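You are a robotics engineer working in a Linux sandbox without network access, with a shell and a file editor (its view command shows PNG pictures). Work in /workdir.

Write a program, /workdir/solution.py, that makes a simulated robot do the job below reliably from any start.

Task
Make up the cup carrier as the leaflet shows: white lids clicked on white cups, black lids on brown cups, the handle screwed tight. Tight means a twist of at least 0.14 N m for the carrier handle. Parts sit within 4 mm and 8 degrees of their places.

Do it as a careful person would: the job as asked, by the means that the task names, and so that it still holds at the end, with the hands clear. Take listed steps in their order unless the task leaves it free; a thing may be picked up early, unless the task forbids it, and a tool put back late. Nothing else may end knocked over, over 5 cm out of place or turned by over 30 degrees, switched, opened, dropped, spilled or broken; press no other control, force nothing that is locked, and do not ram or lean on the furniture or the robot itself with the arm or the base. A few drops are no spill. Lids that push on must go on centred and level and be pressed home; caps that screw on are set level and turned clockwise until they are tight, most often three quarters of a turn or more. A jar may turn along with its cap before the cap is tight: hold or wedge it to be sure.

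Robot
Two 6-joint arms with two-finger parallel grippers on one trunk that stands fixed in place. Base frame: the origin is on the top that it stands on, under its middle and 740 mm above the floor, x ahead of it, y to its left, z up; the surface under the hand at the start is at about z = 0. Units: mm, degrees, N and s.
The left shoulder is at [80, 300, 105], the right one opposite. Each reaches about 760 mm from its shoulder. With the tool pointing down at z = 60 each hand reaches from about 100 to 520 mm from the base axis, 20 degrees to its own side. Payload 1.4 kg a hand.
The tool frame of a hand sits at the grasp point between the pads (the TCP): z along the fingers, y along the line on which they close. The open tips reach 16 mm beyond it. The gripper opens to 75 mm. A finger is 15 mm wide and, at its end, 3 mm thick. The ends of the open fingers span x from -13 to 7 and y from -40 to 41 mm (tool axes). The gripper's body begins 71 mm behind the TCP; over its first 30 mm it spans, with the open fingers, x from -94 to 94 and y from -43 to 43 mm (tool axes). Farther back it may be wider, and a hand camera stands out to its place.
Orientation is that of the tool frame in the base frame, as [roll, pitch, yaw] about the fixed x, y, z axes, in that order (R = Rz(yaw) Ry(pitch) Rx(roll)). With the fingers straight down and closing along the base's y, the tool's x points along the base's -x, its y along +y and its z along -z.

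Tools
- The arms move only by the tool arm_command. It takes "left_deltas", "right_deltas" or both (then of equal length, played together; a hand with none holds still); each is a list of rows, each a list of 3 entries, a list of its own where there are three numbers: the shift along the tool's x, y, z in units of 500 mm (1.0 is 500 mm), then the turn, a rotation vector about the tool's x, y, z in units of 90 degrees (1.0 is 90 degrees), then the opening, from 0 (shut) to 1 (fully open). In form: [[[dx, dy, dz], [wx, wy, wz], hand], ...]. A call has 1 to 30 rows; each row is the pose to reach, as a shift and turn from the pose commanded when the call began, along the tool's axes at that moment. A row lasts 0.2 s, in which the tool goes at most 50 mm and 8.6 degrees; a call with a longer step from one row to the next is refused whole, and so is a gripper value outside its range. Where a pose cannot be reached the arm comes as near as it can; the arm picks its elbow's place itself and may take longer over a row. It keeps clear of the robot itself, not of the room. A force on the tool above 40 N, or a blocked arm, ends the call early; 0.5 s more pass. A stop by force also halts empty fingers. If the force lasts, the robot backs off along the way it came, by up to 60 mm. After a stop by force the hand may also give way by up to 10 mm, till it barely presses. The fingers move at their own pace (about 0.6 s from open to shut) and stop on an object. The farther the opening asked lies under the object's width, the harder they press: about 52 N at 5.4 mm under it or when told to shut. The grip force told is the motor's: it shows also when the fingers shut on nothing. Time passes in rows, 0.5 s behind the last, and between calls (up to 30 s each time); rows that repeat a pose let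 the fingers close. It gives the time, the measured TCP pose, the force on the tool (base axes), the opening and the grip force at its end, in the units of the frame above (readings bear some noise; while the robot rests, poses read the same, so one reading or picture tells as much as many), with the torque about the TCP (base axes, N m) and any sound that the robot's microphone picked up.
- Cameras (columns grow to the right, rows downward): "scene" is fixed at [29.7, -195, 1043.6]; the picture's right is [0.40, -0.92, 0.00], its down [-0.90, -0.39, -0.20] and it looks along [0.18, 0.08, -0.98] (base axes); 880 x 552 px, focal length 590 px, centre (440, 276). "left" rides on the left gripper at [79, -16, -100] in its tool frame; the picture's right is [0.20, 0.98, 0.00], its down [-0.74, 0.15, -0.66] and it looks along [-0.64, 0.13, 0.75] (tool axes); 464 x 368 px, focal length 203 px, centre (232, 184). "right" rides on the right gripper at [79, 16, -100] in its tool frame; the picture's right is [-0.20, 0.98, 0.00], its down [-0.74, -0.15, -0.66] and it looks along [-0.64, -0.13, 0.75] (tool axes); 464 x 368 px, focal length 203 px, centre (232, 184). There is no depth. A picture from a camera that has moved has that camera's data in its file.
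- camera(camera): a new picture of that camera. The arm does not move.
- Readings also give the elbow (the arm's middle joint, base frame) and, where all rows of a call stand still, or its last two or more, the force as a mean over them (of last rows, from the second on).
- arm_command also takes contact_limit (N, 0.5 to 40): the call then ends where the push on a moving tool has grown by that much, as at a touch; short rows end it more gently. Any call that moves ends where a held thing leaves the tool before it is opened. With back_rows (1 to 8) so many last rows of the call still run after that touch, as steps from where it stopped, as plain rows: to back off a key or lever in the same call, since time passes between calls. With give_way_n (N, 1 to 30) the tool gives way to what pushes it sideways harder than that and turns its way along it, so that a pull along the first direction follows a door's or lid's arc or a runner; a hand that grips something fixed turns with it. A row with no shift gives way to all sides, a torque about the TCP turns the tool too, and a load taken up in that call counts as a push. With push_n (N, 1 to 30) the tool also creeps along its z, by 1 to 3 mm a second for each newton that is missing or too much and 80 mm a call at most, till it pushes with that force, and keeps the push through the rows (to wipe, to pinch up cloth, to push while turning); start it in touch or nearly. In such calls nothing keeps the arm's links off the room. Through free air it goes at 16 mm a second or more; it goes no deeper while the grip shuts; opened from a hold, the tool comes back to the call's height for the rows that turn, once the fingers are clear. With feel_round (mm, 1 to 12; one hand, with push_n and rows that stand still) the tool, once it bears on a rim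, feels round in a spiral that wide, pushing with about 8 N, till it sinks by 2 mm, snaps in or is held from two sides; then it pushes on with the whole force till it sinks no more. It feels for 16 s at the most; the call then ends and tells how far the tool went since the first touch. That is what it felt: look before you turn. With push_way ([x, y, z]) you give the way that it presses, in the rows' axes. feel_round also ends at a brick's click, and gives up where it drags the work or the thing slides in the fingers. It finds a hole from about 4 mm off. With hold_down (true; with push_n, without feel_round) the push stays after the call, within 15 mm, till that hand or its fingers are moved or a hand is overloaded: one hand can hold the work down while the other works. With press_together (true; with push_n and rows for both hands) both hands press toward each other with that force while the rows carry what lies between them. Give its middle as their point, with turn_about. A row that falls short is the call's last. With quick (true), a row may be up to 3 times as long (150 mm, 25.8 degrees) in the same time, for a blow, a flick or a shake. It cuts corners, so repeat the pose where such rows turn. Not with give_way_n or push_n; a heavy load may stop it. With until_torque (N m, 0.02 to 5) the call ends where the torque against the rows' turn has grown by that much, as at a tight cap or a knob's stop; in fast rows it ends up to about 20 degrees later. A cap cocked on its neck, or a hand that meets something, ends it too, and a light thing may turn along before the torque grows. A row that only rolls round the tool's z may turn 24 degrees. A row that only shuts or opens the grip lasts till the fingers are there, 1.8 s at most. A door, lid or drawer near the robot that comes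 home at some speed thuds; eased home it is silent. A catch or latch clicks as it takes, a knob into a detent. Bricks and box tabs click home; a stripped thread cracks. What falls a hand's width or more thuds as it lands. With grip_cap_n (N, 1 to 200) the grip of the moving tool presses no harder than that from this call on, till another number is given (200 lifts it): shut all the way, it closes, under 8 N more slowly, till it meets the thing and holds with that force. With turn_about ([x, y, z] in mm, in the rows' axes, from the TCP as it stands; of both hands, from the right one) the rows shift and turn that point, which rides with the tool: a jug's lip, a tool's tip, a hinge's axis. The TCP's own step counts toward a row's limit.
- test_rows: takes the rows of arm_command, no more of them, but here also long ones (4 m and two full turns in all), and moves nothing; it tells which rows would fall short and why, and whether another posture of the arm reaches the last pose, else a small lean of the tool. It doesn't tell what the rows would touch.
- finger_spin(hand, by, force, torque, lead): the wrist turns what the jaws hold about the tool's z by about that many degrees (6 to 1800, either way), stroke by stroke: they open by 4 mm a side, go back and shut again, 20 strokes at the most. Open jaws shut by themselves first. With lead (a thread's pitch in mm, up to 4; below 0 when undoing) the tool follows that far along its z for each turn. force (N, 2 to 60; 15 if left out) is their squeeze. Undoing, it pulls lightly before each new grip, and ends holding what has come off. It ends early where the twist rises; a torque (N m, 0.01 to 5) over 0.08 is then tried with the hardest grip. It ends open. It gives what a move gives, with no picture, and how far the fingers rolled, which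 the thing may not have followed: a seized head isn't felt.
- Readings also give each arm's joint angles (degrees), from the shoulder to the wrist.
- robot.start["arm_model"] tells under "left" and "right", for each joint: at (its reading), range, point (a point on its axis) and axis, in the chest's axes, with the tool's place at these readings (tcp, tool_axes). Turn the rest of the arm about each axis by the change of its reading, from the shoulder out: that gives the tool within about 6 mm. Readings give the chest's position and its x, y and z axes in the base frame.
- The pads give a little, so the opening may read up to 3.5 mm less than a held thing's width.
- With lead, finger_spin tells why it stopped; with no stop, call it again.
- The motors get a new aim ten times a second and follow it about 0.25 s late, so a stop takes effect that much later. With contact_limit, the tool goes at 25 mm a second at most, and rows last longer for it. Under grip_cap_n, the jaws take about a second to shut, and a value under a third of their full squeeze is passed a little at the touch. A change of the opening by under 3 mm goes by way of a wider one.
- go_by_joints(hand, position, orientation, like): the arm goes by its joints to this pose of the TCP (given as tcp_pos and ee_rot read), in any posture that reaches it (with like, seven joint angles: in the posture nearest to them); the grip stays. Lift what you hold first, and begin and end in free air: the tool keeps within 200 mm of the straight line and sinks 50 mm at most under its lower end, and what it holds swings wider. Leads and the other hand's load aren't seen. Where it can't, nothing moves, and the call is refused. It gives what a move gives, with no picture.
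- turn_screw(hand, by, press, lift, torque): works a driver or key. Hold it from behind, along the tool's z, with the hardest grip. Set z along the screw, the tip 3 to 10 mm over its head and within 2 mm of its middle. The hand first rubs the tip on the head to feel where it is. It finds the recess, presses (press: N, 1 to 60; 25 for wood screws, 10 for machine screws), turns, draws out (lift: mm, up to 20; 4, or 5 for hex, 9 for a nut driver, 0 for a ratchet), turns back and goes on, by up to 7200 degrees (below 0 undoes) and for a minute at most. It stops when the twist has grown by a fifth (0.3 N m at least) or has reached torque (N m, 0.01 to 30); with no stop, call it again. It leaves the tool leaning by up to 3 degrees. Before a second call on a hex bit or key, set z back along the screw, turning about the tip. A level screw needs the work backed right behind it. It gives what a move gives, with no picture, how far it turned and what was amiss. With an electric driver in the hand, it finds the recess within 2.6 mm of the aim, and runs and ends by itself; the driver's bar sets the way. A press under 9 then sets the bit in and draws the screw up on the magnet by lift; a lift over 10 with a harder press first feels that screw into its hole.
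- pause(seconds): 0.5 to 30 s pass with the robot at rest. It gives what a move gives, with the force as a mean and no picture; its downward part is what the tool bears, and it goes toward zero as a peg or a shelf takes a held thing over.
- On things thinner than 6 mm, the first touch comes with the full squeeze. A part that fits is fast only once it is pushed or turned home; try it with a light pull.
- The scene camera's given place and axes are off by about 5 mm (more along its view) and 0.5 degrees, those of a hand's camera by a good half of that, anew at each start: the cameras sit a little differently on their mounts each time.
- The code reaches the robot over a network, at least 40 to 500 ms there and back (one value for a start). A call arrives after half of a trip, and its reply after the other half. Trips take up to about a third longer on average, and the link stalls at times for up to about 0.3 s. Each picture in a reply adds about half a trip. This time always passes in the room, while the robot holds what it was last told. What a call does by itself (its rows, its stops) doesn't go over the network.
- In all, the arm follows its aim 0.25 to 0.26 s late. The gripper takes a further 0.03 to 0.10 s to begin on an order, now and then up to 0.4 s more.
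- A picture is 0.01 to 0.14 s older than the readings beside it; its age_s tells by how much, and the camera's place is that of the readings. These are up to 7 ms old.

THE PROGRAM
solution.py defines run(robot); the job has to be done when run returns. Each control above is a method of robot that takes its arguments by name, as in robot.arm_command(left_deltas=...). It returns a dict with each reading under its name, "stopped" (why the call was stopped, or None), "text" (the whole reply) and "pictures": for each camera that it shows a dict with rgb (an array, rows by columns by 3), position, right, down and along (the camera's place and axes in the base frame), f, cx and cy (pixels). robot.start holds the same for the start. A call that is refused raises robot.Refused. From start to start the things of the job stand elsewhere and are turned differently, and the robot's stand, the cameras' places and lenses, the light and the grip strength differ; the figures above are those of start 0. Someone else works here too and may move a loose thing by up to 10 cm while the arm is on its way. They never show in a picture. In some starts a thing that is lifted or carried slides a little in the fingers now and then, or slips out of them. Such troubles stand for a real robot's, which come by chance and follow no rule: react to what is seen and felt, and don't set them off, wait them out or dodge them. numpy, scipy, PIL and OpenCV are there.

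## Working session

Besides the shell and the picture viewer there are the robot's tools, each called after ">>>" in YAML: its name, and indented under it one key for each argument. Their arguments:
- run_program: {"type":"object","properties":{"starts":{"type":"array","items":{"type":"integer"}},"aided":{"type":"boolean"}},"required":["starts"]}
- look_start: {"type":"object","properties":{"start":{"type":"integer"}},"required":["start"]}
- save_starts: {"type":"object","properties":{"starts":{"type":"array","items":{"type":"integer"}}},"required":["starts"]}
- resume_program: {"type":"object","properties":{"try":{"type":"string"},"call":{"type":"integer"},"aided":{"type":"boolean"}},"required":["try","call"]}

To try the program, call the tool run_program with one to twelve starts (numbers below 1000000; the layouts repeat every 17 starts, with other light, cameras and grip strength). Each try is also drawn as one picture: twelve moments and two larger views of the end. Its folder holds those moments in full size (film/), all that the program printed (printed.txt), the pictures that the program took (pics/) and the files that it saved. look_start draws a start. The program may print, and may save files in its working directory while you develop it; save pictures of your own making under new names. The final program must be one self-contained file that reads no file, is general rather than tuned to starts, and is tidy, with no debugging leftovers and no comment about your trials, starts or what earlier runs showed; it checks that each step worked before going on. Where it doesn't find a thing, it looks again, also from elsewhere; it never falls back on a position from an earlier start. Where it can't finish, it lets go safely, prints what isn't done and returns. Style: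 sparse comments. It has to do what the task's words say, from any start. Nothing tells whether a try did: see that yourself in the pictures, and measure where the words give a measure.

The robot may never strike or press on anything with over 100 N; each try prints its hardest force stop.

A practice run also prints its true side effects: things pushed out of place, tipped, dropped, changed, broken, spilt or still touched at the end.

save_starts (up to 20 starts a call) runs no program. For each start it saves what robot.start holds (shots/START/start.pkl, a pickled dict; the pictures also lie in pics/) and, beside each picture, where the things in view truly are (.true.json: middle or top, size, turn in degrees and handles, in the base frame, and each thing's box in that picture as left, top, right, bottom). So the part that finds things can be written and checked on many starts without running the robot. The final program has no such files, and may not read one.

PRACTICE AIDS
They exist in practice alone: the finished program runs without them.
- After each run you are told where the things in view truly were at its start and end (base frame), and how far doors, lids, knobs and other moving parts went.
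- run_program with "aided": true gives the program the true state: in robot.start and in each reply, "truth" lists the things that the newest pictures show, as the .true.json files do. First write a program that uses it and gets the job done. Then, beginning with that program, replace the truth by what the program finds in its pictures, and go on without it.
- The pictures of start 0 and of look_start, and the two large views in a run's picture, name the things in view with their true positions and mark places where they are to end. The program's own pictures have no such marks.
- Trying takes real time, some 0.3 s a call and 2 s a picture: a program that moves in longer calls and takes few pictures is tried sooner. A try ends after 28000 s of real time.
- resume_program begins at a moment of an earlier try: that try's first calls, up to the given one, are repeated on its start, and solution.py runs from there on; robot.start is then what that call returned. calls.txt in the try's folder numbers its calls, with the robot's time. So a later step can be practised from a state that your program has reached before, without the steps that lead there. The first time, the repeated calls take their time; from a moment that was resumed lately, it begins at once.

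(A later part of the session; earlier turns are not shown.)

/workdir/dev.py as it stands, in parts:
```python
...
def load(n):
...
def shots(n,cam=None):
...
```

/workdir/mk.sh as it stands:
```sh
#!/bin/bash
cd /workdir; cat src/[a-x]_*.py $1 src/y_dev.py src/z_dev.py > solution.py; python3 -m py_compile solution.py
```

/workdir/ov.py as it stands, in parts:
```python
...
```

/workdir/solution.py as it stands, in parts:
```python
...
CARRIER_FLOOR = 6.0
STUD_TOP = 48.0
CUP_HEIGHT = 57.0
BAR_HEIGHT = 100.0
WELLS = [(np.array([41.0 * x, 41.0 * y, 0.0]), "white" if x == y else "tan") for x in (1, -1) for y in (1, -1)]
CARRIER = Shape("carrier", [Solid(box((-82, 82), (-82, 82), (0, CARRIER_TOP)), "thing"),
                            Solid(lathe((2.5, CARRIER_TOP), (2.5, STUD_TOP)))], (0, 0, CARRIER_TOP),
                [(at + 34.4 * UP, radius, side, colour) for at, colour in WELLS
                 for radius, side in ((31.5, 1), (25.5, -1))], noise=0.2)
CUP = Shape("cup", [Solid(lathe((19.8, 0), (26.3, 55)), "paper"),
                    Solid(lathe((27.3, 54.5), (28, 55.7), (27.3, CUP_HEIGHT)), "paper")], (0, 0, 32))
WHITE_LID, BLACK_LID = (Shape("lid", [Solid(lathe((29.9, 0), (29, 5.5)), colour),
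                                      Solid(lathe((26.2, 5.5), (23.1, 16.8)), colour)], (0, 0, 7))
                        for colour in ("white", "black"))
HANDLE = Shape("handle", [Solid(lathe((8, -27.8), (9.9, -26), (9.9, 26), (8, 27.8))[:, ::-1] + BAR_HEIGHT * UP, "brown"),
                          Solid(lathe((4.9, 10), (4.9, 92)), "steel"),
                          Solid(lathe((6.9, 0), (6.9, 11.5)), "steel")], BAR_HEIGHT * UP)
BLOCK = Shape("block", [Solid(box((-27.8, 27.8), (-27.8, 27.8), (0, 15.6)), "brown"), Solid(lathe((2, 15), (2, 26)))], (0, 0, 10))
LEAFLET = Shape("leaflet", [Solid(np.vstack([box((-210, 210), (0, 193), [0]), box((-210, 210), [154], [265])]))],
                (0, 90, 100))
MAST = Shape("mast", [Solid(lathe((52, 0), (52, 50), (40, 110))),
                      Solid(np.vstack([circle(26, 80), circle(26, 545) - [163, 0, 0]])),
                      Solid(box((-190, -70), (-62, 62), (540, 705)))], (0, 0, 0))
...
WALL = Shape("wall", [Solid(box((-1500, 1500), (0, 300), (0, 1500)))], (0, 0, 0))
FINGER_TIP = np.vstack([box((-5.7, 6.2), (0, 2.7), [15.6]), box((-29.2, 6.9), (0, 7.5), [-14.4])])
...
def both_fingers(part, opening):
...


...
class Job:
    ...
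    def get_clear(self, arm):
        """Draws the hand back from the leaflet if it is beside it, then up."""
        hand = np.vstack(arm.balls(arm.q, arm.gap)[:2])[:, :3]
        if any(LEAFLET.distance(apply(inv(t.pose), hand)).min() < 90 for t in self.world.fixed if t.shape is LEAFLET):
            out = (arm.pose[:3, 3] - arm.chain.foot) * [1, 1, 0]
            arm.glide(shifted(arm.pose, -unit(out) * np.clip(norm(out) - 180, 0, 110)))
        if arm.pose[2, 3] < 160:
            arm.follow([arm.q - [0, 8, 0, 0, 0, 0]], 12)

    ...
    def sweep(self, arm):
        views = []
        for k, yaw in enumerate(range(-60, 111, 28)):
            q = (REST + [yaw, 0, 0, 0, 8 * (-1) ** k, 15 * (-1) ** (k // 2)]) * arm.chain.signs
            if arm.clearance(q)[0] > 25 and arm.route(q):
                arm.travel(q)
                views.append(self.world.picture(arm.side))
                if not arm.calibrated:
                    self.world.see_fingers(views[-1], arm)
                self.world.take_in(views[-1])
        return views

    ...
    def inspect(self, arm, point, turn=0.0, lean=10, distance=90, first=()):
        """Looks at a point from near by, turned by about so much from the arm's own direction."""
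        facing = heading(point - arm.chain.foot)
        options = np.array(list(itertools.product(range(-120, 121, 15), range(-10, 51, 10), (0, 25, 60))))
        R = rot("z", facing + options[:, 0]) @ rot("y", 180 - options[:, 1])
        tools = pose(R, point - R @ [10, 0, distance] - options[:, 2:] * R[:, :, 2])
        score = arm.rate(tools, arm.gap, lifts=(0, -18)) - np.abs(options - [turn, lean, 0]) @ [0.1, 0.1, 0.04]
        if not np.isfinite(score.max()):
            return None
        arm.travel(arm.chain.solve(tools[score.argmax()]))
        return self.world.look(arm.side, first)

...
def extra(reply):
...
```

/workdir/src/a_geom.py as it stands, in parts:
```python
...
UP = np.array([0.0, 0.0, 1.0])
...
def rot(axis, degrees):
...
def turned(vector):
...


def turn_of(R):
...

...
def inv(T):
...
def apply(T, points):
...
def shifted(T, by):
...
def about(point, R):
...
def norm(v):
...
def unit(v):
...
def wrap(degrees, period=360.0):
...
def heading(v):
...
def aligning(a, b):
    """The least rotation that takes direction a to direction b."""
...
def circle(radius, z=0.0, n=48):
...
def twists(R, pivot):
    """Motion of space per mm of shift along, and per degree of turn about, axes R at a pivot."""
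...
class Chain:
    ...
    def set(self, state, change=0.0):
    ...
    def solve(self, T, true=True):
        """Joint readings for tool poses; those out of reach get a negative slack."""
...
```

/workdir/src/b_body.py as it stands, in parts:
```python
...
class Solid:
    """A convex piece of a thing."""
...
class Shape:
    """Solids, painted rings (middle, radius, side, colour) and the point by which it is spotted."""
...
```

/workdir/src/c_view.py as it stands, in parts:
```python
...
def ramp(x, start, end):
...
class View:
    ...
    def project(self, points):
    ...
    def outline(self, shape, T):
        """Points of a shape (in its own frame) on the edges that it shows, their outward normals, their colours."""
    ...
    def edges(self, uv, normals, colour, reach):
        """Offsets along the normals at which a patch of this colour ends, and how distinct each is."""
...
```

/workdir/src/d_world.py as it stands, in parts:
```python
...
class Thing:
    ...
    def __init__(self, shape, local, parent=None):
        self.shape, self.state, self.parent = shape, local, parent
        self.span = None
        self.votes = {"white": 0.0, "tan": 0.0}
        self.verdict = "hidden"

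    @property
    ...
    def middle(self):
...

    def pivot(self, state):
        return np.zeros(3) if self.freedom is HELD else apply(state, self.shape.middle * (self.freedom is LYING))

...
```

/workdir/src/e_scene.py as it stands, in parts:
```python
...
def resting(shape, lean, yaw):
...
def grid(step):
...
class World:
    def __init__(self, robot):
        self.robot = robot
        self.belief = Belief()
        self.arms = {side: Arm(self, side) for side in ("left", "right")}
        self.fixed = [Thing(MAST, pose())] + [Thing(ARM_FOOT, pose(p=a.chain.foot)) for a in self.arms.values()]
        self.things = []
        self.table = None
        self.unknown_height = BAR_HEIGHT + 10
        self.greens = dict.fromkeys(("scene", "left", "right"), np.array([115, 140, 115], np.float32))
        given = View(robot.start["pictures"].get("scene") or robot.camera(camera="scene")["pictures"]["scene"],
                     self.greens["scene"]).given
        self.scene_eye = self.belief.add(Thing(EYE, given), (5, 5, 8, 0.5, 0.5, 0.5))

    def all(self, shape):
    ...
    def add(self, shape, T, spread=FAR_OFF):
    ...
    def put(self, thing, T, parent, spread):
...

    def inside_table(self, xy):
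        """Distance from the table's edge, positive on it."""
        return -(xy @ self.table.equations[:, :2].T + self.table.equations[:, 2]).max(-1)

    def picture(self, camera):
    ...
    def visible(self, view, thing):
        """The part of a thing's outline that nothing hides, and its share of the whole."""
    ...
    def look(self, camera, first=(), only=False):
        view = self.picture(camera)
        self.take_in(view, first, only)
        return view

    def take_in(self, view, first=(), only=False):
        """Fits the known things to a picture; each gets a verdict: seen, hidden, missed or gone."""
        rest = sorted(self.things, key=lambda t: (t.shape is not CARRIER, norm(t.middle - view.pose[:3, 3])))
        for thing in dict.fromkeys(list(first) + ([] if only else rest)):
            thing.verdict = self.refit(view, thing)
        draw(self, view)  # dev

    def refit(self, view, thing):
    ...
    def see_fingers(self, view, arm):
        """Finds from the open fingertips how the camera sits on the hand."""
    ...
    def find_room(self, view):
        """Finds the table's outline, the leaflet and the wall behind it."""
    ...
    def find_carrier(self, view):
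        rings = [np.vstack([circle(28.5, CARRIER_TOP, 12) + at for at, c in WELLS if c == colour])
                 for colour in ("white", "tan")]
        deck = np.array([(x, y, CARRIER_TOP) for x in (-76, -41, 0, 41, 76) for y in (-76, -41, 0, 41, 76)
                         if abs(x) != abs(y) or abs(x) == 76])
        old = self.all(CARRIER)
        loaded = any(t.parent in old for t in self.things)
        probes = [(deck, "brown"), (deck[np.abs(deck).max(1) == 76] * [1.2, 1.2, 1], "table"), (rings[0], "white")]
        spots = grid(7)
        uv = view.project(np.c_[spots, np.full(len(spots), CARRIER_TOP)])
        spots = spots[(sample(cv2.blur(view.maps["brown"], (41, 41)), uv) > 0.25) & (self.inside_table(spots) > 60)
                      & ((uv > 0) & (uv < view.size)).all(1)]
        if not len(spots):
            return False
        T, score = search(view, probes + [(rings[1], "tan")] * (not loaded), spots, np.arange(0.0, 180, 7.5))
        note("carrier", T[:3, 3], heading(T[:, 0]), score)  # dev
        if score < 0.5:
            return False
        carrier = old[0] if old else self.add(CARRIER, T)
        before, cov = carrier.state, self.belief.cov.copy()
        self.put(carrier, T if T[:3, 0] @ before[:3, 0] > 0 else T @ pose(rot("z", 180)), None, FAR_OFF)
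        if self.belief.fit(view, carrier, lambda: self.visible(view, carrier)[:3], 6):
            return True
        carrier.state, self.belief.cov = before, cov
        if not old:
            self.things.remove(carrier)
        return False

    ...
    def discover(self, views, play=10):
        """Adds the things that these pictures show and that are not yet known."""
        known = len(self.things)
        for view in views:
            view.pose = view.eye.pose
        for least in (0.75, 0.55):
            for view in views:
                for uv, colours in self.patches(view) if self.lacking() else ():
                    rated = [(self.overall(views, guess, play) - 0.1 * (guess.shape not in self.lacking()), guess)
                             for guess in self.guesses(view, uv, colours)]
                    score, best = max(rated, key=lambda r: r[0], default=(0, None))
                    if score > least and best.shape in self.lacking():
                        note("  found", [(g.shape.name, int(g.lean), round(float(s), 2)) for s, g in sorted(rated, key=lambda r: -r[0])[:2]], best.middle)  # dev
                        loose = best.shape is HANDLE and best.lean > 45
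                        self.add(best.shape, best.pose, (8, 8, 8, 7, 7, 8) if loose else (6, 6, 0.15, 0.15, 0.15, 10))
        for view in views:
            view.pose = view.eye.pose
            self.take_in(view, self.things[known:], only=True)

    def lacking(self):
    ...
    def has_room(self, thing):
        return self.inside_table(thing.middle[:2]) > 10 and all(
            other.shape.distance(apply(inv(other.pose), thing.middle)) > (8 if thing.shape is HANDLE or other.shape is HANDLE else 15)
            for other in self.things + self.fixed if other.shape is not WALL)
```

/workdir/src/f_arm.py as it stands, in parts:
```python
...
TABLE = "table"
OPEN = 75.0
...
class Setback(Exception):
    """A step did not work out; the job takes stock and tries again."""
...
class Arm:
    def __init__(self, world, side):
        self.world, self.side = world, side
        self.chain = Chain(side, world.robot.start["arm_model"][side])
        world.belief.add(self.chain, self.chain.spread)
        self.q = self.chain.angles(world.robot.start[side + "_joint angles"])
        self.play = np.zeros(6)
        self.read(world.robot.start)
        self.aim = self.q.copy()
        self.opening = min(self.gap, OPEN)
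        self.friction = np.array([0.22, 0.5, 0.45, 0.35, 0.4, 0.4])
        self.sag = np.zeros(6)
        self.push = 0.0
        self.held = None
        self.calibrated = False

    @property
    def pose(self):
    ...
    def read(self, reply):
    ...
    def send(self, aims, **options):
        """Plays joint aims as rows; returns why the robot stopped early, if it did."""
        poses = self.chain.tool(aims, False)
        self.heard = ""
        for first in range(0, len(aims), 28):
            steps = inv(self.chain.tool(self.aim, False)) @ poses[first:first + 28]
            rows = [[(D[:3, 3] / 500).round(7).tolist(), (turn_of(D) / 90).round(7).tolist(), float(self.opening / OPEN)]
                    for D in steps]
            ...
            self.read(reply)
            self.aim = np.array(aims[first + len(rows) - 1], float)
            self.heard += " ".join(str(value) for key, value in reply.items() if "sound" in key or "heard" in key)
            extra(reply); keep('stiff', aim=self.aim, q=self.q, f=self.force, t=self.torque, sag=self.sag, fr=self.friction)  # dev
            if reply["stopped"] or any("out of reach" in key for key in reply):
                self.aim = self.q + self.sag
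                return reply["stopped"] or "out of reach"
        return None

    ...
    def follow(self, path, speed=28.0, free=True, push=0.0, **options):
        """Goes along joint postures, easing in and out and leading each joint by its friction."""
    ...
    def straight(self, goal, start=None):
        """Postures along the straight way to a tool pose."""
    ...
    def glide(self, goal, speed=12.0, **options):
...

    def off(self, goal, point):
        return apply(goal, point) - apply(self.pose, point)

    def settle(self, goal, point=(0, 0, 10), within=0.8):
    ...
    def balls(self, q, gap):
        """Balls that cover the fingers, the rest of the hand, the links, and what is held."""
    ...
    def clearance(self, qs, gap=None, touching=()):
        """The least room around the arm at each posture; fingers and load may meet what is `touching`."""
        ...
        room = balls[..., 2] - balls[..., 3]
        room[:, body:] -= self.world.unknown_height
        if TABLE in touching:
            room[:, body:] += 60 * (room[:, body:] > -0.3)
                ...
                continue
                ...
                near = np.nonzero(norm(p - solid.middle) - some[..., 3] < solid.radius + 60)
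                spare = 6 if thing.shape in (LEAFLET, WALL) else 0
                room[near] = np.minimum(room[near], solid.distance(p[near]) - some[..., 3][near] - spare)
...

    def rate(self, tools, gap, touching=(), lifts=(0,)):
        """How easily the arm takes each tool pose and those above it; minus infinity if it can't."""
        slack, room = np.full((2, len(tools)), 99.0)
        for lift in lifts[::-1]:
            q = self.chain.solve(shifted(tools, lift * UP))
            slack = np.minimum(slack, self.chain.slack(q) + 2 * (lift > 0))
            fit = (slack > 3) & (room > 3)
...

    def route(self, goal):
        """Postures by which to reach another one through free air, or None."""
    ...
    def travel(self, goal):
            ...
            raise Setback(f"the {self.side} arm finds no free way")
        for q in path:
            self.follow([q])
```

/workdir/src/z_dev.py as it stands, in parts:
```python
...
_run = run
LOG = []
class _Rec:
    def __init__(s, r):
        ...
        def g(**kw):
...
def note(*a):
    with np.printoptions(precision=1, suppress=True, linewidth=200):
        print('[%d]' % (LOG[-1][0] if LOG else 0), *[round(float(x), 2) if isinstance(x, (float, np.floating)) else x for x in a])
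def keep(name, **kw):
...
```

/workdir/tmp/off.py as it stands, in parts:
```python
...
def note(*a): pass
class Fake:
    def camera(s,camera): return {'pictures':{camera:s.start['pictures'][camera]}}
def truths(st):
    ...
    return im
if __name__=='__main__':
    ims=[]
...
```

```bash
cd /workdir
cat > src/g_plan.py <<'E'


# ---------------------------------------------------------------- choosing grasps

HOVER = 50.0
SPINS = pose(rot("z", np.arange(0.0, 360, 15)))
BAR_PAD = np.array([-1.0, 0, 4])


def leaning(azimuth, lean, pad, at):
    """Tool poses that close level, lean towards an azimuth and have a point of the pads at a place."""
    R = rot("z", azimuth) @ rot("y", 180 - np.asarray(lean))
    return pose(R, at - R @ pad)


class Grip:
    """A way to hold a thing: the tool's pose in its frame."""

    def __init__(self, height, pad, spin, lean, width, force):
        T = leaning(spin, lean, pad, height * UP)
        self.tool = shifted(T, max(0, 1.2 - apply(T, FINGER_TIP)[:, 2].min()) * UP)
        self.lean, self.width, self.force = lean, width, force
        self.opening = min(width + 30, OPEN)
        self.cost = abs(lean - 10) / 10 + spin / 45


def grips(shape):
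    for lean in range(-90, 91, 5):
        if shape is CUP:
            yield Grip(55.5, (-1, 0, 1), 0, lean, 54, 7)
        elif shape is HANDLE:
            yield Grip(BAR_HEIGHT, BAR_PAD, 0, lean, 20, 200)
            yield Grip(BAR_HEIGHT, (0, 0, 10.5), 90, lean, 56, 200)
        elif abs(lean) < 50:
            yield Grip(4, (0, 0, 13), 0, lean, 60, 20)


class Place:
    """Where a thing is to go: a spot on another thing, or a pose on the table."""

    def __init__(self, base, spot, lift=HOVER, turns=SPINS):
        self.base, self.spot, self.lift, self.turns = base, spot, lift, turns

    @property
    def at(self):
        return apply(self.base.pose, self.spot) if self.base else self.spot


class Plan:
    """The best way for an arm to take a thing to a place, if there is one."""

    def __init__(self, arm, thing, place, start=None):
        self.arm, self.thing, self.place, self.score = arm, thing, place, -np.inf
        in_hand = arm.held is thing and start is None
        start = thing.pose if start is None else start
        spins = SPINS[::12]
        if thing.shape is not HANDLE:
            spins = pose(rot("z", heading(start[2]))) @ (SPINS if start[2, 2] > 0.9 else spins)
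        goals = shifted(place.turns, place.at)
        for grip in [arm.hold] if in_hand else sorted(grips(thing.shape), key=lambda g: g.cost):
            if -grip.cost - 4 < self.score:
                break
            take = np.zeros(1) if in_hand else arm.rate(start @ spins @ grip.tool, grip.opening, (thing, TABLE), HOVER)
            if take.max() - grip.cost <= self.score:
                continue
            give = arm.rate(goals @ (inv(thing.state) if in_hand else grip.tool), min(grip.width + 14, OPEN),
                            (thing, TABLE, place.base), place.lift)
            if thing.shape is HANDLE and place.base:
                give = np.minimum(give, np.roll(give, 2))
            if take.max() + give.max() - grip.cost > self.score:
                self.score, self.grip = take.max() + give.max() - grip.cost, grip
                self.hold, self.goal = spins[take.argmax()] @ grip.tool, goals[give.argmax()]
                self.facing = self.goal @ (inv(thing.state) if in_hand else grip.tool)

    def __bool__(self):
        return bool(np.isfinite(self.score))

    def tool(self, height):
        """The tool pose that has the thing, as it now lies in the hand, so far over its place."""
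        held = self.thing.state
        tool = pose(aligning((self.facing @ held)[:3, 2], self.goal[:3, 2])) @ self.facing
        return shifted(tool, self.place.at + height * UP - (tool @ held)[:3, 3])


def best(plans):
    return max(plans, key=lambda plan: plan.score, default=None)
E
cat > src/h_job.py <<'E'


# ---------------------------------------------------------------- looking about and handling

REST = np.array([0.0, -15, 97, 86, 0, 0])


class Worker:
    def __init__(self, robot):
        self.world = World(robot)
        self.main, self.helper = self.world.arms["right"], self.world.arms["left"]

    @property
    def carrier(self):
        return self.world.all(CARRIER)[0]

    def get_clear(self, arm):
        """Draws the hand back from the leaflet if it is beside it, then up."""
        hand = np.vstack(arm.balls(arm.q, arm.gap)[:2])[:, :3]
        if any(t.distance(hand).min() < 90 for t in self.world.fixed if t.shape is LEAFLET):
            out = (arm.pose[:3, 3] - arm.chain.foot) * [1, 1, 0]
            arm.glide(shifted(arm.pose, -unit(out) * np.clip(norm(out) - 180, 0, 110)))
        if arm.pose[2, 3] < 160:
            arm.follow([arm.q - [0, 8, 0, 0, 0, 0]], 12)

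    def rest(self, arm, outward=0):
        for yaw in (outward, outward / 2, 0, -12, -24, -36):
            q = (REST - [yaw, 0, 0, 0, 0, 0]) * arm.chain.signs
            if arm.clearance(q)[0] > 25:
                if np.abs(q - arm.q).max() > 3:
                    arm.travel(q)
                return

    def make_room_for(self, arm):
        self.rest(*((self.helper, 0) if arm is self.main else (self.main, 75)))

    def sweep(self, arm, lean=0):
        """Pictures from the hand as it swings over the table."""
        views = []
        for k, yaw in enumerate(range(-85, 112, 28)):
            q = (REST + [yaw, 0, 0, -lean, 8 * (-1) ** k, 15 * (-1) ** (k // 2)]) * arm.chain.signs
            if arm.clearance(q)[0] > 25 and arm.route(q):
                arm.travel(q)
                views.append(self.world.look(arm.side))
        return views

    def take_stock(self):
        """Looks the whole table over, from more and more places, until every part is found."""
        world = self.world
        for thing in world.things:
            thing.credit = min(thing.credit, 0)
        views = []
        for arm, lean in ((self.main, 0), (self.main, 18), (self.helper, 0)):
            self.make_room_for(arm)
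            self.rest(arm, 75 * (arm is self.main))
            views.append(world.look("scene"))
            if not world.all(CARRIER) or self.carrier.verdict != "seen":
                world.find_carrier(views[-1])
            views += self.sweep(arm, lean)
            if not world.all(CARRIER) or self.carrier.credit < 0:
                any(world.find_carrier(view) for view in views[::-1])
            for thing in [t for t in world.things if t.credit < 0 and t.shape is not CARRIER]:
                world.forget(thing)
            world.discover(views)
            if set(world.lacking()) <= {BLOCK}:
                break
        if not world.all(CARRIER):
            raise Setback("the carrier is not to be seen")

    def inspect(self, arm, point, turn=0.0, lean=10, distance=90):
        """Looks at a point from near by, turned by about so much from the arm's own direction."""
        options = np.array(list(itertools.product(range(-120, 121, 15), range(-10, 51, 10), (0, 25, 60))))
        tools = leaning(heading(point - arm.chain.foot) + options[:, 0], options[:, 1], (10, 0, distance), point)
        tools = shifted(tools, -options[:, 2:] * tools[:, :3, 2])
        score = arm.rate(tools, arm.gap, lift=-18) - np.abs(options - [turn, lean, 0]) @ [0.1, 0.1, 0.04]
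        if np.isfinite(score.max()):
            arm.travel(arm.chain.solve(tools[score.argmax()]))
        return self.world.look(arm.side)

    def calibrate(self, arm):
        if not arm.calibrated:
            for turn, lean, distance in ((90, 10, 120), (45, 30, 70), (0, 0, 80), (-45, 30, 110), (-90, 10, 80)):
                self.inspect(arm, self.carrier.middle, turn * arm.chain.signs[0], lean, distance)
            arm.calibrated = True

    def sight(self, arm, thing=None):
        """Looks from the hand; what it holds and what it makes for must be as expected."""
        checked = [t for t in (arm.held, thing) if t]
        self.world.look(arm.side, checked)
        for t in self.world.things:
            if t.credit < -1 or t.verdict == "gone" or (t in checked and t.verdict == "missed"):
                raise Setback(f"a {t.shape.name} is not where it was")

    def pick(self, plan):
        arm, thing, grip = plan.arm, plan.thing, plan.grip
        note("PICK", arm.side, thing.shape.name, thing.colour, thing.at, thing.lean, "lean", grip.lean, plan.score)  # dev
        if arm.held is thing:
            return
        self.calibrate(arm)
        arm.opening = grip.opening
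        arm.travel(arm.chain.solve(shifted(thing.pose @ plan.hold, HOVER * UP)))
        self.sight(arm, thing)
        for height in (28, 6):
            arm.glide(shifted(thing.pose @ plan.hold, height * UP))
            self.sight(arm, thing)
        arm.settle(thing.pose @ plan.hold)
        self.close_on(arm, thing, grip.width, grip.force)
        arm.hold = grip
        arm.glide(shifted(arm.pose, HOVER * UP))
        self.sight(arm)
        note("  in hand", (thing.state @ plan.hold)[:3, 3], turn_of(thing.state @ plan.hold), arm.gap)  # dev

    def close_on(self, arm, thing, width, force):
        arm.grip(0, force)
        if not width - 12 < arm.gap < width + 5:
            arm.grip(OPEN)
            raise Setback(f"the fingers missed the {thing.shape.name}")
        across = arm.pose[:3, 1]
        centred = shifted(thing.pose, across * (across @ (arm.pose[:3, 3] - thing.middle)))
        self.world.put(thing, centred, arm, (1, 0.5, 1, 1.5, 2, 1.5))
        arm.held = thing

    def bring(self, plan, last):
        """Takes the held thing to just over its place, correcting by sight on the way down."""
        arm, place = plan.arm, plan.place
        arm.travel(arm.chain.solve(plan.tool(place.lift)))
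        for height in (0.7 * place.lift, last + 4):
            self.sight(arm, place.base)
            arm.glide(plan.tool(height))
        self.sight(arm, place.base)
        arm.settle(plan.tool(last), plan.thing.state[:3, 3])

    def release(self, arm, base):
        thing = arm.held
        arm.ease()
        arm.grip(arm.gap + 6, 5)
        arm.grip(arm.hold.width + 14)
        self.world.put(thing, thing.pose, base, (1, 1, 1, 1.5, 1.5, 1.5))
        arm.held = None
        arm.rise(35)
        self.sight(arm, thing)

    def set_down(self, plan):
        self.pick(plan)
        self.bring(plan, 3)
        plan.arm.glide(plan.tool(-0.5), free=False)
        self.release(plan.arm, None)

    def free_places(self, thing):
        """Clear places on the table for a thing, those nearest to it and to the main arm first."""
        spots = np.c_[grid(45), np.zeros(len(grid(45)))]
        others = [t for t in self.world.things + self.world.fixed if t is not thing]
        reach = norm(spots - self.main.chain.foot)
        order = np.argsort(norm(spots - thing.middle) + np.abs(reach - 330))
        lying = thing.shape is HANDLE and thing.lean > 45
        for spot in spots[order[(reach[order] < 560) & (self.world.inside_table(spots[order, :2]) > 60)]]:
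            for T in [resting(HANDLE, 88.2, heading(spot - self.main.chain.foot) + a) for a in (0, 180, 30, 150, -30, 210)] \
                    if lying else [pose()]:
                points = apply(T, thing.shape.points[::4]) + spot
                if min(t.distance(points).min() for t in others) > 35 and self.world.inside_table(points[:, :2]).min() > 40:
                    yield Place(None, spot + T[:3, 3], turns=pose(T[None, :3, :3]) if lying else SPINS)

    def relay(self, arm, thing, goal):
        """Moves a thing to a clear place from which the main arm can take it to its goal."""
        found = []
        for place in itertools.islice(self.free_places(thing), 40):
            first = Plan(arm, thing, place)
            second = first and Plan(self.main, thing, goal, shifted(first.goal, 0))
            if second:
                first.score += second.score
                found.append(first)
                if len(found) == 5:
                    break
        if found:
            self.set_down(best(found))
        return bool(found)

    def drag(self, arm, thing):
        """Slides a flat thing that lies beyond grasping nearer, under the shut fingertips."""
        points = apply(thing.pose, thing.shape.points[::4])
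        others = [t for t in self.world.things + self.world.fixed if t is not thing]
        out = (thing.middle - arm.chain.foot) * [1, 1, 0]
        top = np.r_[thing.middle[:2], points[:, 2].max()] - 6 * unit(out)
        leans, rolls = np.array(list(itertools.product(range(35, 76, 5), range(-100, 101, 25)))).T
        R = rot("z", heading(out)) @ rot("y", 180 - leans) @ rot("z", rolls)
        tips = np.vstack(both_fingers(FINGER_TIP[:4], 0)) @ np.swapaxes(R, 1, 2)
        tools = pose(R, top - tips[range(len(R)), tips[..., 2].argmin(1)])
        start = arm.rate(tools, 0, (thing,), 40)
        ways = [-length * rot("z", side) @ unit(out) for length in (50, 80, 110) for side in range(-60, 61, 15)]
        for way in sorted(ways, key=lambda w: norm(out + w)) if norm(out) > 540 else ():
            swept = np.vstack([points + share * way for share in (0.25, 0.5, 0.75, 1)])
            if min(t.distance(swept).min() for t in others) < 15 or self.world.inside_table(swept[:, :2]).min() < 10:
                continue
            score = start + sum(arm.rate(shifted(tools, share * way), 0, (thing,), 40) for share in (0.5, 1))
            if np.isfinite(score.max()):
                touch = inv(thing.pose) @ tools[score.argmax()]
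                note("DRAG", thing.at, way, leans[score.argmax()], rolls[score.argmax()])  # dev
                arm.grip(0, 15)
                arm.travel(arm.chain.solve(shifted(thing.pose @ touch, 40 * UP)))
                for height in (12, 0):
                    self.sight(arm, thing)
                    arm.glide(shifted(thing.pose @ touch, height * UP), free=height > 0)
                arm.follow([arm.q], free=False, push=2.5)
                arm.glide(shifted(arm.pose, way), 6, free=False, push=2.5)
                self.world.put(thing, shifted(thing.pose, way), None, (8, 8, 0.15, 0.15, 0.15, 10))
                arm.rise(40)
                arm.grip(OPEN)
                self.sight(arm, thing)
                return True
        return False


# ---------------------------------------------------------------- the job

LID_SEAT = CUP_HEIGHT - 5
THREAD_START, THREAD_END = STUD_TOP - 6, STUD_TOP - 9
TIGHT = 0.21


class Job(Worker):
    def __init__(self, robot):
        super().__init__(robot)
        self.clicked = set()
        self.twists = []
        self.tight = False

    def places(self):
        """Each place to fill, in the leaflet's order, with the shape and colour that belong there."""
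        wells = [(Place(self.carrier, at + CARRIER_FLOOR * UP, 45), CUP, colour)
                 for at, colour in sorted(WELLS, key=lambda well: well[1] != "white")]
        rims = [(Place(self.occupant(place, CUP), LID_SEAT * UP, 40), WHITE_LID if colour == "white" else BLACK_LID, None)
                for place, _, colour in wells]
        return wells + rims + [(Place(self.carrier, THREAD_START * UP, 36), HANDLE, None)]

    def occupant(self, place, shape):
        return next((t for t in self.world.all(shape) if place.base and t.parent is place.base
                     and norm(t.state[:2, 3] - place.spot[:2]) < 15), None)

    def filled(self, place, shape, colour):
        thing = self.occupant(place, shape)
        if not thing or thing.lean > 5 or colour not in (None, thing.colour):
            return False
        off = thing.state[:3, 3] - place.spot
        if shape is HANDLE:
            return self.tight
        return norm(off[:2]) < 3.5 and off[2] < 3 and (shape is CUP or thing in self.clicked)

    def open_places(self):
        return [entry for entry in self.places() if not self.filled(*entry)]

    def step(self):
        """Fits the next part, or moves something so that it can be fitted."""
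        place, shape, colour = self.open_places()[0]
        there = self.occupant(place, shape)
        if there and shape is HANDLE:
            return self.tighten(self.main, there)
        parts = [there] if there else [t for t in self.world.all(shape)
                                       if colour in (None, t.colour) and not isinstance(t.parent, Thing)]
        if not parts:
            raise Setback(f"a {shape.name} is missing")
        fit = {CUP: self.seat_cup, HANDLE: self.set_handle}.get(shape, self.click_lid)
        for arm in sorted((self.main, self.helper), key=lambda a: not a.held):
            self.make_room_for(arm)
            plan = best(Plan(arm, t, place) for t in parts if arm.held in (None, t) and not self.covering(t))
            if plan:
                self.pick(plan)
                return fit(plan)
            if arm.held:
                return self.put_aside(arm)
            if any(self.make_way(arm, t, place) for t in parts):
                return None
        raise Setback(f"there is no way to take the {shape.name}")

    def covering(self, thing):
        """What lies on a thing."""
        above = apply(thing.pose, thing.shape.points[::2]) + 5 * UP
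        return [t for t in self.world.things if t is not thing and t.parent is None and thing.parent is None
                and t.lean > 10 and t.middle[2] > thing.middle[2] and t.distance(above).min() < 2]

    def make_way(self, arm, thing, place):
        stud = self.places()[-1][0]
        blocking = self.covering(thing)
        if not blocking:
            if self.relay(arm, thing, place) or (thing.middle[2] < 20 and self.drag(arm, thing)):
                return True
            blocking = [t for t in self.world.things if t is not thing and t.parent is None
                        and t.shape not in (CARRIER, BLOCK) and norm((t.middle - thing.middle)[:2]) < 130]
        return any(self.relay(arm, t, stud if t.shape is HANDLE else Place(self.carrier, 90 * UP, 10))
                   for t in sorted(blocking, key=lambda t: norm(t.at - thing.at) - t.middle[2]))

    def put_aside(self, arm):
        plans = (Plan(arm, arm.held, place) for place in self.free_places(arm.held))
        plan = next((plan for plan in plans if plan), None)
        if not plan:
            raise Setback(f"there is nowhere to put the {arm.held.shape.name} down")
        self.set_down(plan)

    def seat_cup(self, plan):
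        self.bring(plan, 3)
        plan.arm.glide(plan.tool(-0.5), free=False)
        self.release(plan.arm, self.carrier)
        note("  seated", plan.thing.state[:3, 3] - plan.place.spot, plan.thing.lean)  # dev

    def click_lid(self, plan):
        arm, lid = plan.arm, plan.thing
        self.bring(plan, 7)
        arm.heard = ""
        for push in (0, 4, 8, 13):
            arm.glide(plan.tool(0), 4, free=False, push=push)
            if push and arm.heard:
                break
        if not any(word in arm.heard for word in ("snap", "click")):
            arm.ease()
            arm.rise(25)
            raise Setback("the lid did not click")
        self.clicked.add(lid)
        self.release(arm, plan.place.base)
        note("  clicked", push, lid.state[:3, 3] - plan.place.spot, lid.lean)  # dev

    def set_handle(self, plan):
        arm, handle = plan.arm, plan.thing
        self.bring(plan, 8)
        for aside in [0 * UP, 0 * UP, *circle(1.8, n=6)]:
            arm.settle(shifted(plan.tool(8), aside), handle.state[:3, 3], 0.6)
            arm.glide(shifted(plan.tool(-1), aside), 4, free=False)
            self.sight(arm, self.carrier)
            note("  on stud", handle.at - plan.place.at, handle.lean, arm.force)  # dev
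            if (handle.at - plan.place.at)[2] < 2.5 and norm((handle.at - plan.place.at)[:2]) < 3:
                self.twists = []
                return self.stroke(arm, handle)
            arm.glide(plan.tool(11))
        raise Setback("the handle does not go onto its stud")

    def stroke(self, arm, handle):
        """Turns the held handle clockwise as far as the wrist goes, pressing the carrier down so that it stays put."""
        start, axis = arm.pose, self.carrier.at
        angles = np.arange(0.0, 181, 4)
        able = np.isfinite(arm.rate(about(axis, rot("z", -angles)) @ start, OPEN, (handle, self.carrier)))
        end = angles[np.argmin(np.r_[True, able[1:], False]) - 1]
        arm.follow([arm.q], free=False, push=10)
        angle = rise = firm = 0
        while angle < end and firm < 2:
            angle = min(end, angle + (14 if rise < 0.06 else 3))
            arm.glide(about(axis, rot("z", -angle)) @ start, 20, free=False, push=10)
            self.twists.append(arm.torque[2])
            rise = arm.torque[2] - (np.percentile(self.twists, 40) if len(self.twists) > 12 else 0.08)
            firm = firm + 1 if rise > TIGHT else 0
        note("  stroke", angle, (np.array(self.twists[-8:]) * 1000).astype(int), arm.force, handle.at - self.carrier.at)  # dev
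        arm.ease()
        arm.grip(OPEN)
        arm.held = None
        self.world.put(handle, handle.pose, self.carrier, (0.4, 0.4, 0.6, 0.5, 0.5, 2))
        self.tight = firm >= 2
        if self.tight:
            arm.rise(30)
        self.sight(arm, handle)

    def tighten(self, arm, handle):
        """Takes a new grip on the handle, as far anticlockwise as the wrist goes, and turns it on."""
        self.make_room_for(arm)
        facing = heading(self.carrier.at - arm.chain.foot)
        first = facing + 135 - (facing + 135 - heading(handle.pose[:, 0])) % 90
        options = []
        for lean in range(0, 46, 5):
            score = arm.rate(leaning(first - np.arange(0, 300, 10), lean, BAR_PAD, handle.middle), OPEN, (handle,))
            for k in (0, 9):
                length = np.argmin(np.r_[np.isfinite(score[k:k + 19]), False])
                options.append((length - abs(lean - 10) / 10, first - 10 * k, lean))
        length, azimuth, lean = max(options)
        if length < 2:
            raise Setback("the handle cannot be turned from here")
        if norm(apply(arm.pose, BAR_PAD) - handle.middle) < 15:
            now = facing + wrap(heading(arm.pose[:, 1]) - 90 - facing), np.degrees(np.arcsin(-arm.pose[2, 0]))
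            path = arm.chain.solve(leaning(*np.linspace(now, (azimuth, lean), 30).T, BAR_PAD, handle.middle))
            if arm.chain.slack(path).min() < 0 or arm.clearance(path, OPEN, (handle,)).min() < 2:
                arm.rise(30)
                return self.rest(arm)
            arm.follow(path)
        else:
            arm.opening = OPEN
            arm.travel(arm.chain.solve(leaning(azimuth, lean, BAR_PAD, handle.middle)) - [0, 9, 0, 0, 0, 0])
            self.sight(arm, handle)
            arm.follow([arm.chain.solve(leaning(azimuth, lean, BAR_PAD, handle.middle))], 12)
        self.sight(arm, handle)
        azimuth += wrap(heading(handle.pose[:, 0]) - azimuth, 90)
        arm.settle(leaning(azimuth, lean, BAR_PAD, np.r_[self.carrier.at[:2], handle.middle[2]]))
        self.close_on(arm, handle, 20 if abs(wrap(heading(handle.pose[:, 0]) - azimuth, 180)) < 45 else 56, 200)
        return self.stroke(arm, handle)

    def recover(self):
        for arm in self.world.arms.values():
            if arm.held:
                self.world.look(arm.side, [arm.held], only=True)
                if arm.gap < arm.hold.width - 12 or arm.held.verdict == "gone":
                    self.world.forget(arm.held)
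                    arm.held = None
                    arm.grip(OPEN)
            if arm.clearance(arm.q)[0] < 20:
                arm.rise(40)
        self.take_stock()

    def do(self):
        world = self.world
        world.find_room(world.picture("scene"))
        for arm in world.arms.values():
            self.get_clear(arm)
            self.rest(arm)
        if world.find_carrier(world.picture("scene")):
            self.main, self.helper = sorted(world.arms.values(), key=lambda a: norm(a.chain.foot - self.carrier.at))
        setbacks, troubled = 0, True
        for _ in range(90):
            try:
                if troubled:
                    self.recover()
                    troubled = False
                if not self.open_places():
                    self.rest(self.main)
                    return
                self.step()
            except Setback as setback:
                print("Looking again:", setback)
                note("SETBACK", [(t.shape.name, t.verdict, t.credit) for t in world.things if t.verdict in ("gone", "missed")])  # dev
                setbacks, troubled = setbacks + 1, True
                if setbacks > MAX_SETBACKS:
                    return


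MAX_SETBACKS = 4


def run(robot):
    job = Job(robot)
    job.do()
    print("Not done:", [shape.name for _, shape, _ in job.open_places()])
E
python3 - <<'E'
s=open('/workdir/src/a_geom.py').read()
open('/workdir/src/a_geom.py','w').write(s)
s=open('/workdir/src/f_arm.py').read()
s=s.replace("def rate(self, tools, gap, touching=(), lifts=(0,)):","def rate(self, tools, gap, touching=(), lift=0.0):")
s=s.replace("""        for lift in lifts[::-1]:
            q = self.chain.solve(shifted(tools, lift * UP))
            slack = np.minimum(slack, self.chain.slack(q) + 2 * (lift > 0))""","""        for height in dict.fromkeys((lift, lift / 2, 0.0)):
            q = self.chain.solve(shifted(tools, height * UP))
            slack = np.minimum(slack, self.chain.slack(q) + 2 * (height > 0))""")
s=s.replace("        self.heard = \"\"\n        for first","        for first")
s=s.replace("        self.held = None\n","        self.heard = \"\"\n        self.held = self.hold = None\n")
s=s.replace('''self.heard += " ".join(str(value) for key, value in reply.items() if "sound" in key or "heard" in key)''','''self.heard += str(reply.get("heard") or "")''')
s=s.replace('''                self.aim = self.q + self.sag
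                return''','''                self.aim, self.adrift = self.q + self.sag, True
                return''')
s=s.replace("        self.calibrated = False\n","        self.calibrated = self.adrift = False\n")
s=s.replace('''    def off(self, goal, point):''','''    def ease(self):
        self.follow([self.q], free=False)

    def rise(self, height):
        """Goes straight up as far as the wrist allows, and the rest of the way from the shoulder."""
        path = np.vstack([self.q, self.straight(shifted(self.pose, height * UP))])
        count = np.argmin(np.r_[True, self.chain.slack(path[1:]) > 0.5, False])
        rest = height * (len(path) - count) / (len(path) - 1) / norm(self.pose[:2, 3] - self.chain.foot[:2])
        self.follow([*path[1:count], path[count - 1] - [0, np.degrees(rest), 0, 0, 0, 0]], 12)

    def off(self, goal, point):''')
s=s.replace('''        for q in path:
            self.follow([q])
''','''        for q in path:
            self.anchor()
            self.follow([q])

    def anchor(self):
        """After a stop the robot's own aim is unknown; a move to a stated pose makes it known again."""
        if self.adrift and self.clearance(self.q)[0] > 15 and self.chain.slack(self.q) > 1:
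            T = self.chain.tool(self.q, False)
            try:
                reply = self.world.robot.go_by_joints(
                    hand=self.side, position=T[:3, 3].tolist(), like=self.reply[self.side + "_joint angles"],
                    orientation=Rotation.from_matrix(T[:3, :3]).as_euler("xyz", degrees=True).tolist())
            except self.world.robot.Refused as e:
                note("anchor refused", e)  # dev
                return
            self.aim, self.adrift = self.q, False
            self.read(reply)
''')
s=s.replace("        room[:, body:] -= self.world.unknown_height\n","        room[:, body:body + fingers.shape[1]] -= self.world.unknown_height()\n")
s=s.replace("spare = 6 if thing.shape in (LEAFLET, WALL) else 0","spare = 6 if thing.shape in (LEAFLET, WALL, MAST) else 0")
open('/workdir/src/f_arm.py','w').write(s)

s=open('/workdir/src/e_scene.py').read()
s=s.replace("        self.unknown_height = BAR_HEIGHT + 10\n","")
s=s.replace('''    def inside_table(self, xy):''','''    def forget(self, thing):
        note("  forget", thing.shape.name, thing.at)  # dev
        self.things = [t for t in self.things if thing not in (t, t.parent)]

    def unknown_height(self):
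        """How high something may stand that has not been found yet."""
        return max((shape.points[:, 2].max() for shape in self.lacking() if shape is not BLOCK), default=0) * self.searching

    def inside_table(self, xy):''')
s=s.replace("        self.table = None\n","        self.table = None\n        self.searching = True\n")
s=s.replace('''        view = self.picture(camera)
        self.take_in''','''        view = self.picture(camera)
        arm = self.arms.get(camera)
        if arm and not arm.calibrated and arm.gap > OPEN - 2:
            self.see_fingers(view, arm)
        self.take_in''')
s=s.replace('''            thing.verdict = self.refit(view, thing)
''','''            thing.verdict = self.refit(view, thing)
            thing.credit = min(2, thing.credit + {"seen": 2, "hidden": 0, "missed": -1, "gone": -3}[thing.verdict])
''')
s=s.replace('''        if self.belief.fit(view, carrier, lambda: self.visible(view, carrier)[:3], 6):
''','''        if self.belief.fit(view, carrier, lambda: self.visible(view, carrier)[:3], 6):
            carrier.credit = 2
''')
s=s.replace("other.shape.distance(apply(inv(other.pose), thing.middle))","other.distance(thing.middle)")
s=s.replace("score, best = max(rated","score, found = max(rated").replace("best.shape","found.shape").replace("best.lean","found.lean").replace("best.pose","found.pose").replace("best.middle","found.middle")
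open('/workdir/src/e_scene.py','w').write(s)
s=open('/workdir/src/d_world.py').read()
s=s.replace('''        self.verdict = "hidden"
''','''        self.verdict, self.credit = "hidden", 0
''')
s=s.replace('''    def pivot(self, state):''','''    def distance(self, points):
        return self.shape.distance(apply(inv(self.pose), points))

    def pivot(self, state):''')
open('/workdir/src/d_world.py','w').write(s)
s=open('/workdir/src/h_job.py').read()
s=s.replace("        views = []\n        for arm, lean in","        views, world.searching = [], True\n        for arm, lean in").replace('''        if not world.all(CARRIER):
            raise Setback("the carrier is not to be seen")''','''        world.searching = False
        if not world.all(CARRIER):
            raise Setback("the carrier is not to be seen")''')
s=s.replace("best(found)","best_of(found)").replace("best(Plan","best_of(Plan")
open('/workdir/src/h_job.py','w').write(s)
s=open('/workdir/src/g_plan.py').read().replace("def best(plans)","def best_of(plans)")
open('/workdir/src/g_plan.py','w').write(s)
# dev: send notes to a file so that replies stay short
s=open('/workdir/src/z_dev.py').read()
s=s.replace("for x in a])","for x in a], file=_OUT, flush=True)").replace("LOG = []","LOG = []\n_OUT = open('notes.txt', 'w')")
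open('/workdir/src/z_dev.py','w').write(s)
E
./mk.sh
```

```text
(no output)
```

>>> run_program:
  starts: [0]
  aided: true

```text
start 0: the program ran to its end; ended at 703 s after 269 calls; force stops 0; side effects: sample cup is still touched; picture: runs/012_start0/film.png
truly, at the start (base frame, mm): cup carrier middle [268.0, -162.0, 24.0], turned 64.0 degrees; tasting cup middle [112.0, -67.0, 29.0], turned -27.0 degrees; tasting cup middle [50.0, 89.0, 29.0], turned 94.0 degrees; tasting cup middle [428.0, -91.0, 29.0], turned 165.0 degrees; tasting cup middle [348.0, -16.0, 29.0], turned -47.0 degrees; sip lid middle [484.0, -459.0, 9.0], turned 70.0 degrees; sip lid middle [428.0, -264.0, 9.0], turned -9.0 degrees; sip lid middle [292.0, -407.0, 9.0], turned -21.0 degrees; sip lid middle [602.0, -269.0, 9.0], turned 57.0 degrees; carrier handle middle [497.0, -168.0, 55.0], turned 6.0 degrees; peg block middle [583.0, -392.0, 13.0], turned -45.0 degrees; leaflet middle [522.0, 77.0, 133.0], turned -47.0 degrees
truly, at the end (base frame, mm): cup carrier middle [268.0, -162.0, 24.0], turned 64.0 degrees; tasting cup middle [112.0, -67.0, 29.0], turned -27.0 degrees; tasting cup middle [50.0, 89.0, 29.0], turned 94.0 degrees; tasting cup middle [105.0, -477.0, 230.0], turned 27.0 degrees; tasting cup middle [348.0, -16.0, 29.0], turned -47.0 degrees; sip lid middle [484.0, -459.0, 9.0], turned 70.0 degrees; sip lid middle [428.0, -264.0, 9.0], turned -9.0 degrees; sip lid middle [292.0, -407.0, 9.0], turned -21.0 degrees; sip lid middle [602.0, -269.0, 9.0], turned 57.0 degrees; carrier handle middle [497.0, -168.0, 55.0], turned 6.0 degrees; leaflet middle [522.0, 77.0, 133.0], turned -47.0 degrees
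Looking again: a cup is not where it was
Looking again: there is nowhere to put the cup down
Looking again: there is nowhere to put the cup down
Looking again: there is nowhere to put the cup down
Looking again: there is nowhere to put the cup down
Not done: ['cup', 'cup', 'cup', 'cup', 'lid', 'lid', 'lid', 'lid', 'handle']
cpu 88
```

```bash
cd /workdir; cat runs/012_start0/notes.txt | grep -v found | cut -c1-170
```

```text
[1] leaflet [506.6  79.3   0. ] -47.0 0.97
[6] carrier [ 252.5 -157.5    0. ] 63.25 0.99
[22] PICK right cup white [425.  -88.4  -0. ] 0.01 lean 15 -6.94
[46]   in hand [0.  0.4 0.7] [-0.6  0.2  0.1] 48.9
[50] SETBACK [('cup', 'missed', 1)]
[69]   forget cup [ 123.3 -112.5  154.2]
[107] SETBACK [('cup', 'missed', 0)]
[161] SETBACK [('cup', 'missed', 0)]
[215] SETBACK [('cup', 'missed', 0)]
[269] SETBACK [('cup', 'missed', 0)]
```

```bash
cd /workdir && K=.85 python3 ov.py 12 46 50 58 64
```

```text
(no output)
```

View /workdir/tmp/a.png

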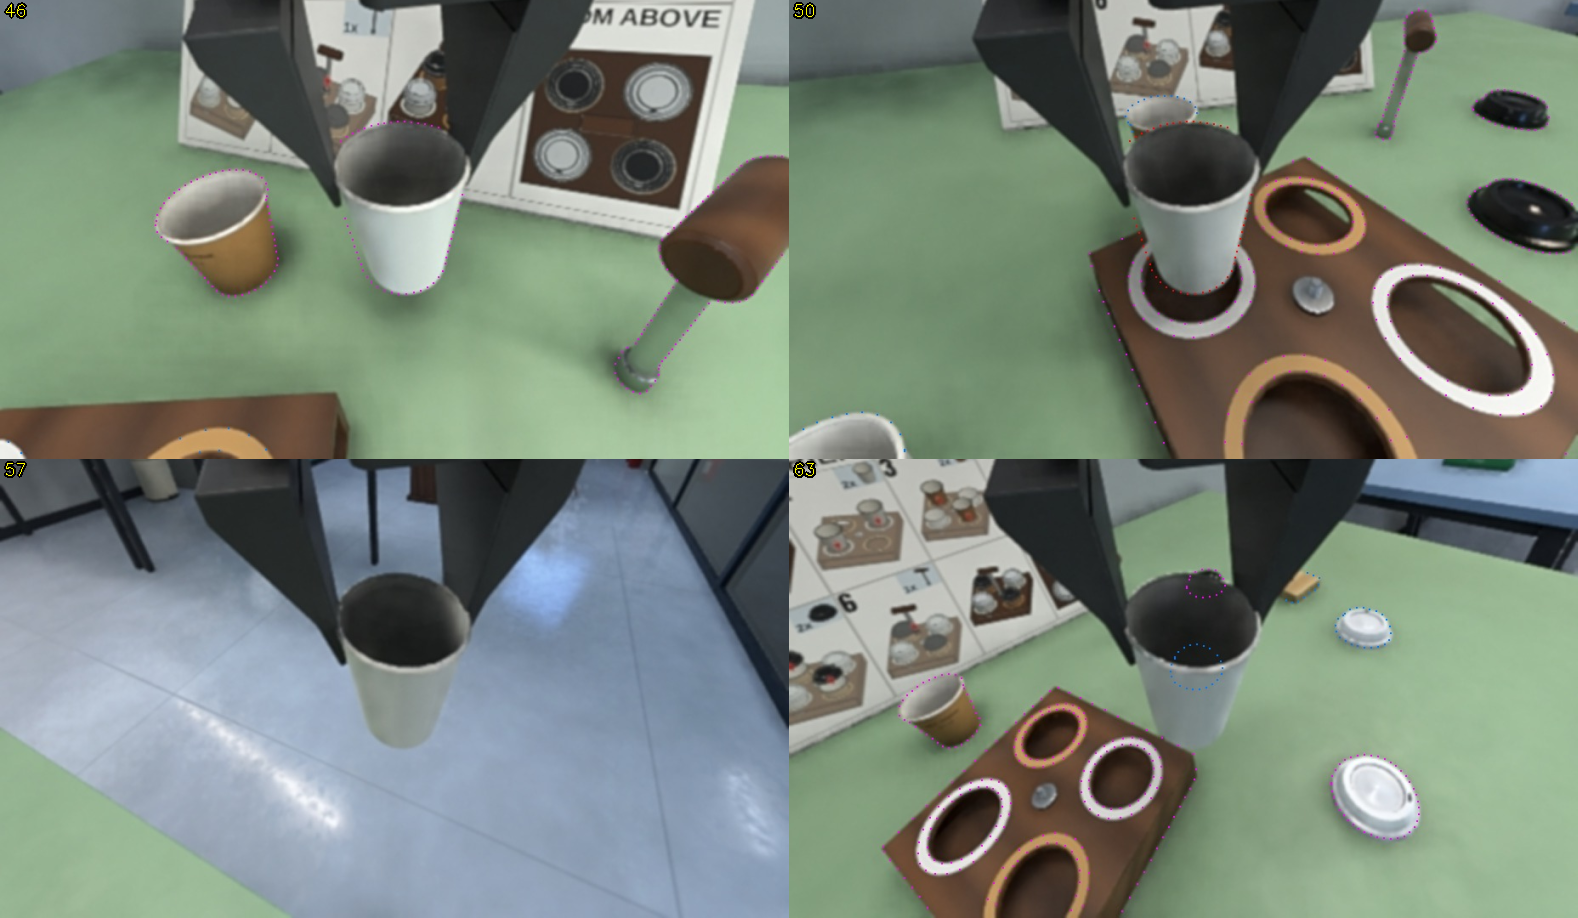

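```bash
cd /workdir && cat > tmp/sq.py <<'E'
exec(open('tmp/off.py').read().split("if __name__")[0])
from scipy.optimize import least_squares
for run,ns,lean in (((12,0),(46,50,63),15),((8,8),(42,45,47),10)):
    S={s['n']:s for s in shots(run,'right')};L=load(run);r=Fake();r.start=L[0][3];r.start['pictures']={s['cam']:s for s in shots(run)[:3]}
    w=World(r);a=w.arms['right'];v=w.picture('right');w.see_fingers(v,a)
    for n in ns:
        v=View(S[n],v.table);v.pose=a.chain.links[6];gap=S[n]['read']['right_opening']
        T0=inv(Grip(55.5,(-1,0,0),0,lean,54,7).tool)
        def model(p):
            sol=[]
            for s in CUP.solids:
                P=s.points.copy();h=P[:,2]/57;P[:,0]*=1+p[6]*h+p[8]*(1-h);P[:,1]*=1+p[7]*h+p[9]*(1-h);sol.append(P)
            return sol,pose(turned(p[3:6]),p[:3])@T0
        p=np.zeros(10);p[7]=p[9]=gap/54-1
        for wd in (8,6,4,3,2,2):
            sol,T=model(p);pts,nr,col=v.outline(Shape('c',[Solid(P,'paper') for P in sol],(0,0,0)),T);uv=v.project(apply(T,pts));off,st=v.edges(uv,nr,'paper',wd)
            tg=(uv*nr).sum(1)+off;sup=lambda p:np.array([(v.project(apply(model(p)[1],P))@nr.T).max(0) for P in model(p)[0]]);k=np.abs(sup(p)-(uv*nr).sum(1)).argmin(0)
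            p=least_squares(lambda p:np.r_[(sup(p)[k,range(len(k))]-tg)*ramp(st,.08,.3),p[:6]/[1,.5,1,1,1,1],p[[6,8]]/.1],p,loss='cauchy',f_scale=.7).x
        print(gap,round(gap/54-1,3),p[:6],p[6:].round(3),np.percentile(abs(off),[50,80]))
E
python3 tmp/sq.py
```

```text
48.9 -0.094 [ 1.5  -0.08  0.34 -0.09 -0.49  0.15] [-0.02 -0.1  -0.02 -0.09] [0.21 0.48]
48.9 -0.094 [ 0.35 -0.31  2.16 -0.06 -0.23  0.02] [ 0.01 -0.09  0.   -0.07] [0.18 0.51]
44.5 -0.176 [-0.29 -0.94 -0.37 -2.34 -0.75  3.72] [ 0.11 -0.1  -0.   -0.12] [0.3 0.7]
45.6 -0.156 [-0.64 -0.64 -0.62 -0.23 -0.1  -0.09] [ 0.   -0.15  0.   -0.14] [0.28 0.59]Traceback (most recent call last):
  File "/workdir/tmp/sq.py", line 7, in <module>
    v=View(S[n],v.table);v.pose=a.chain.links[6];gap=S[n]['read']['right_opening']
           ~^^^
KeyError: 45
```

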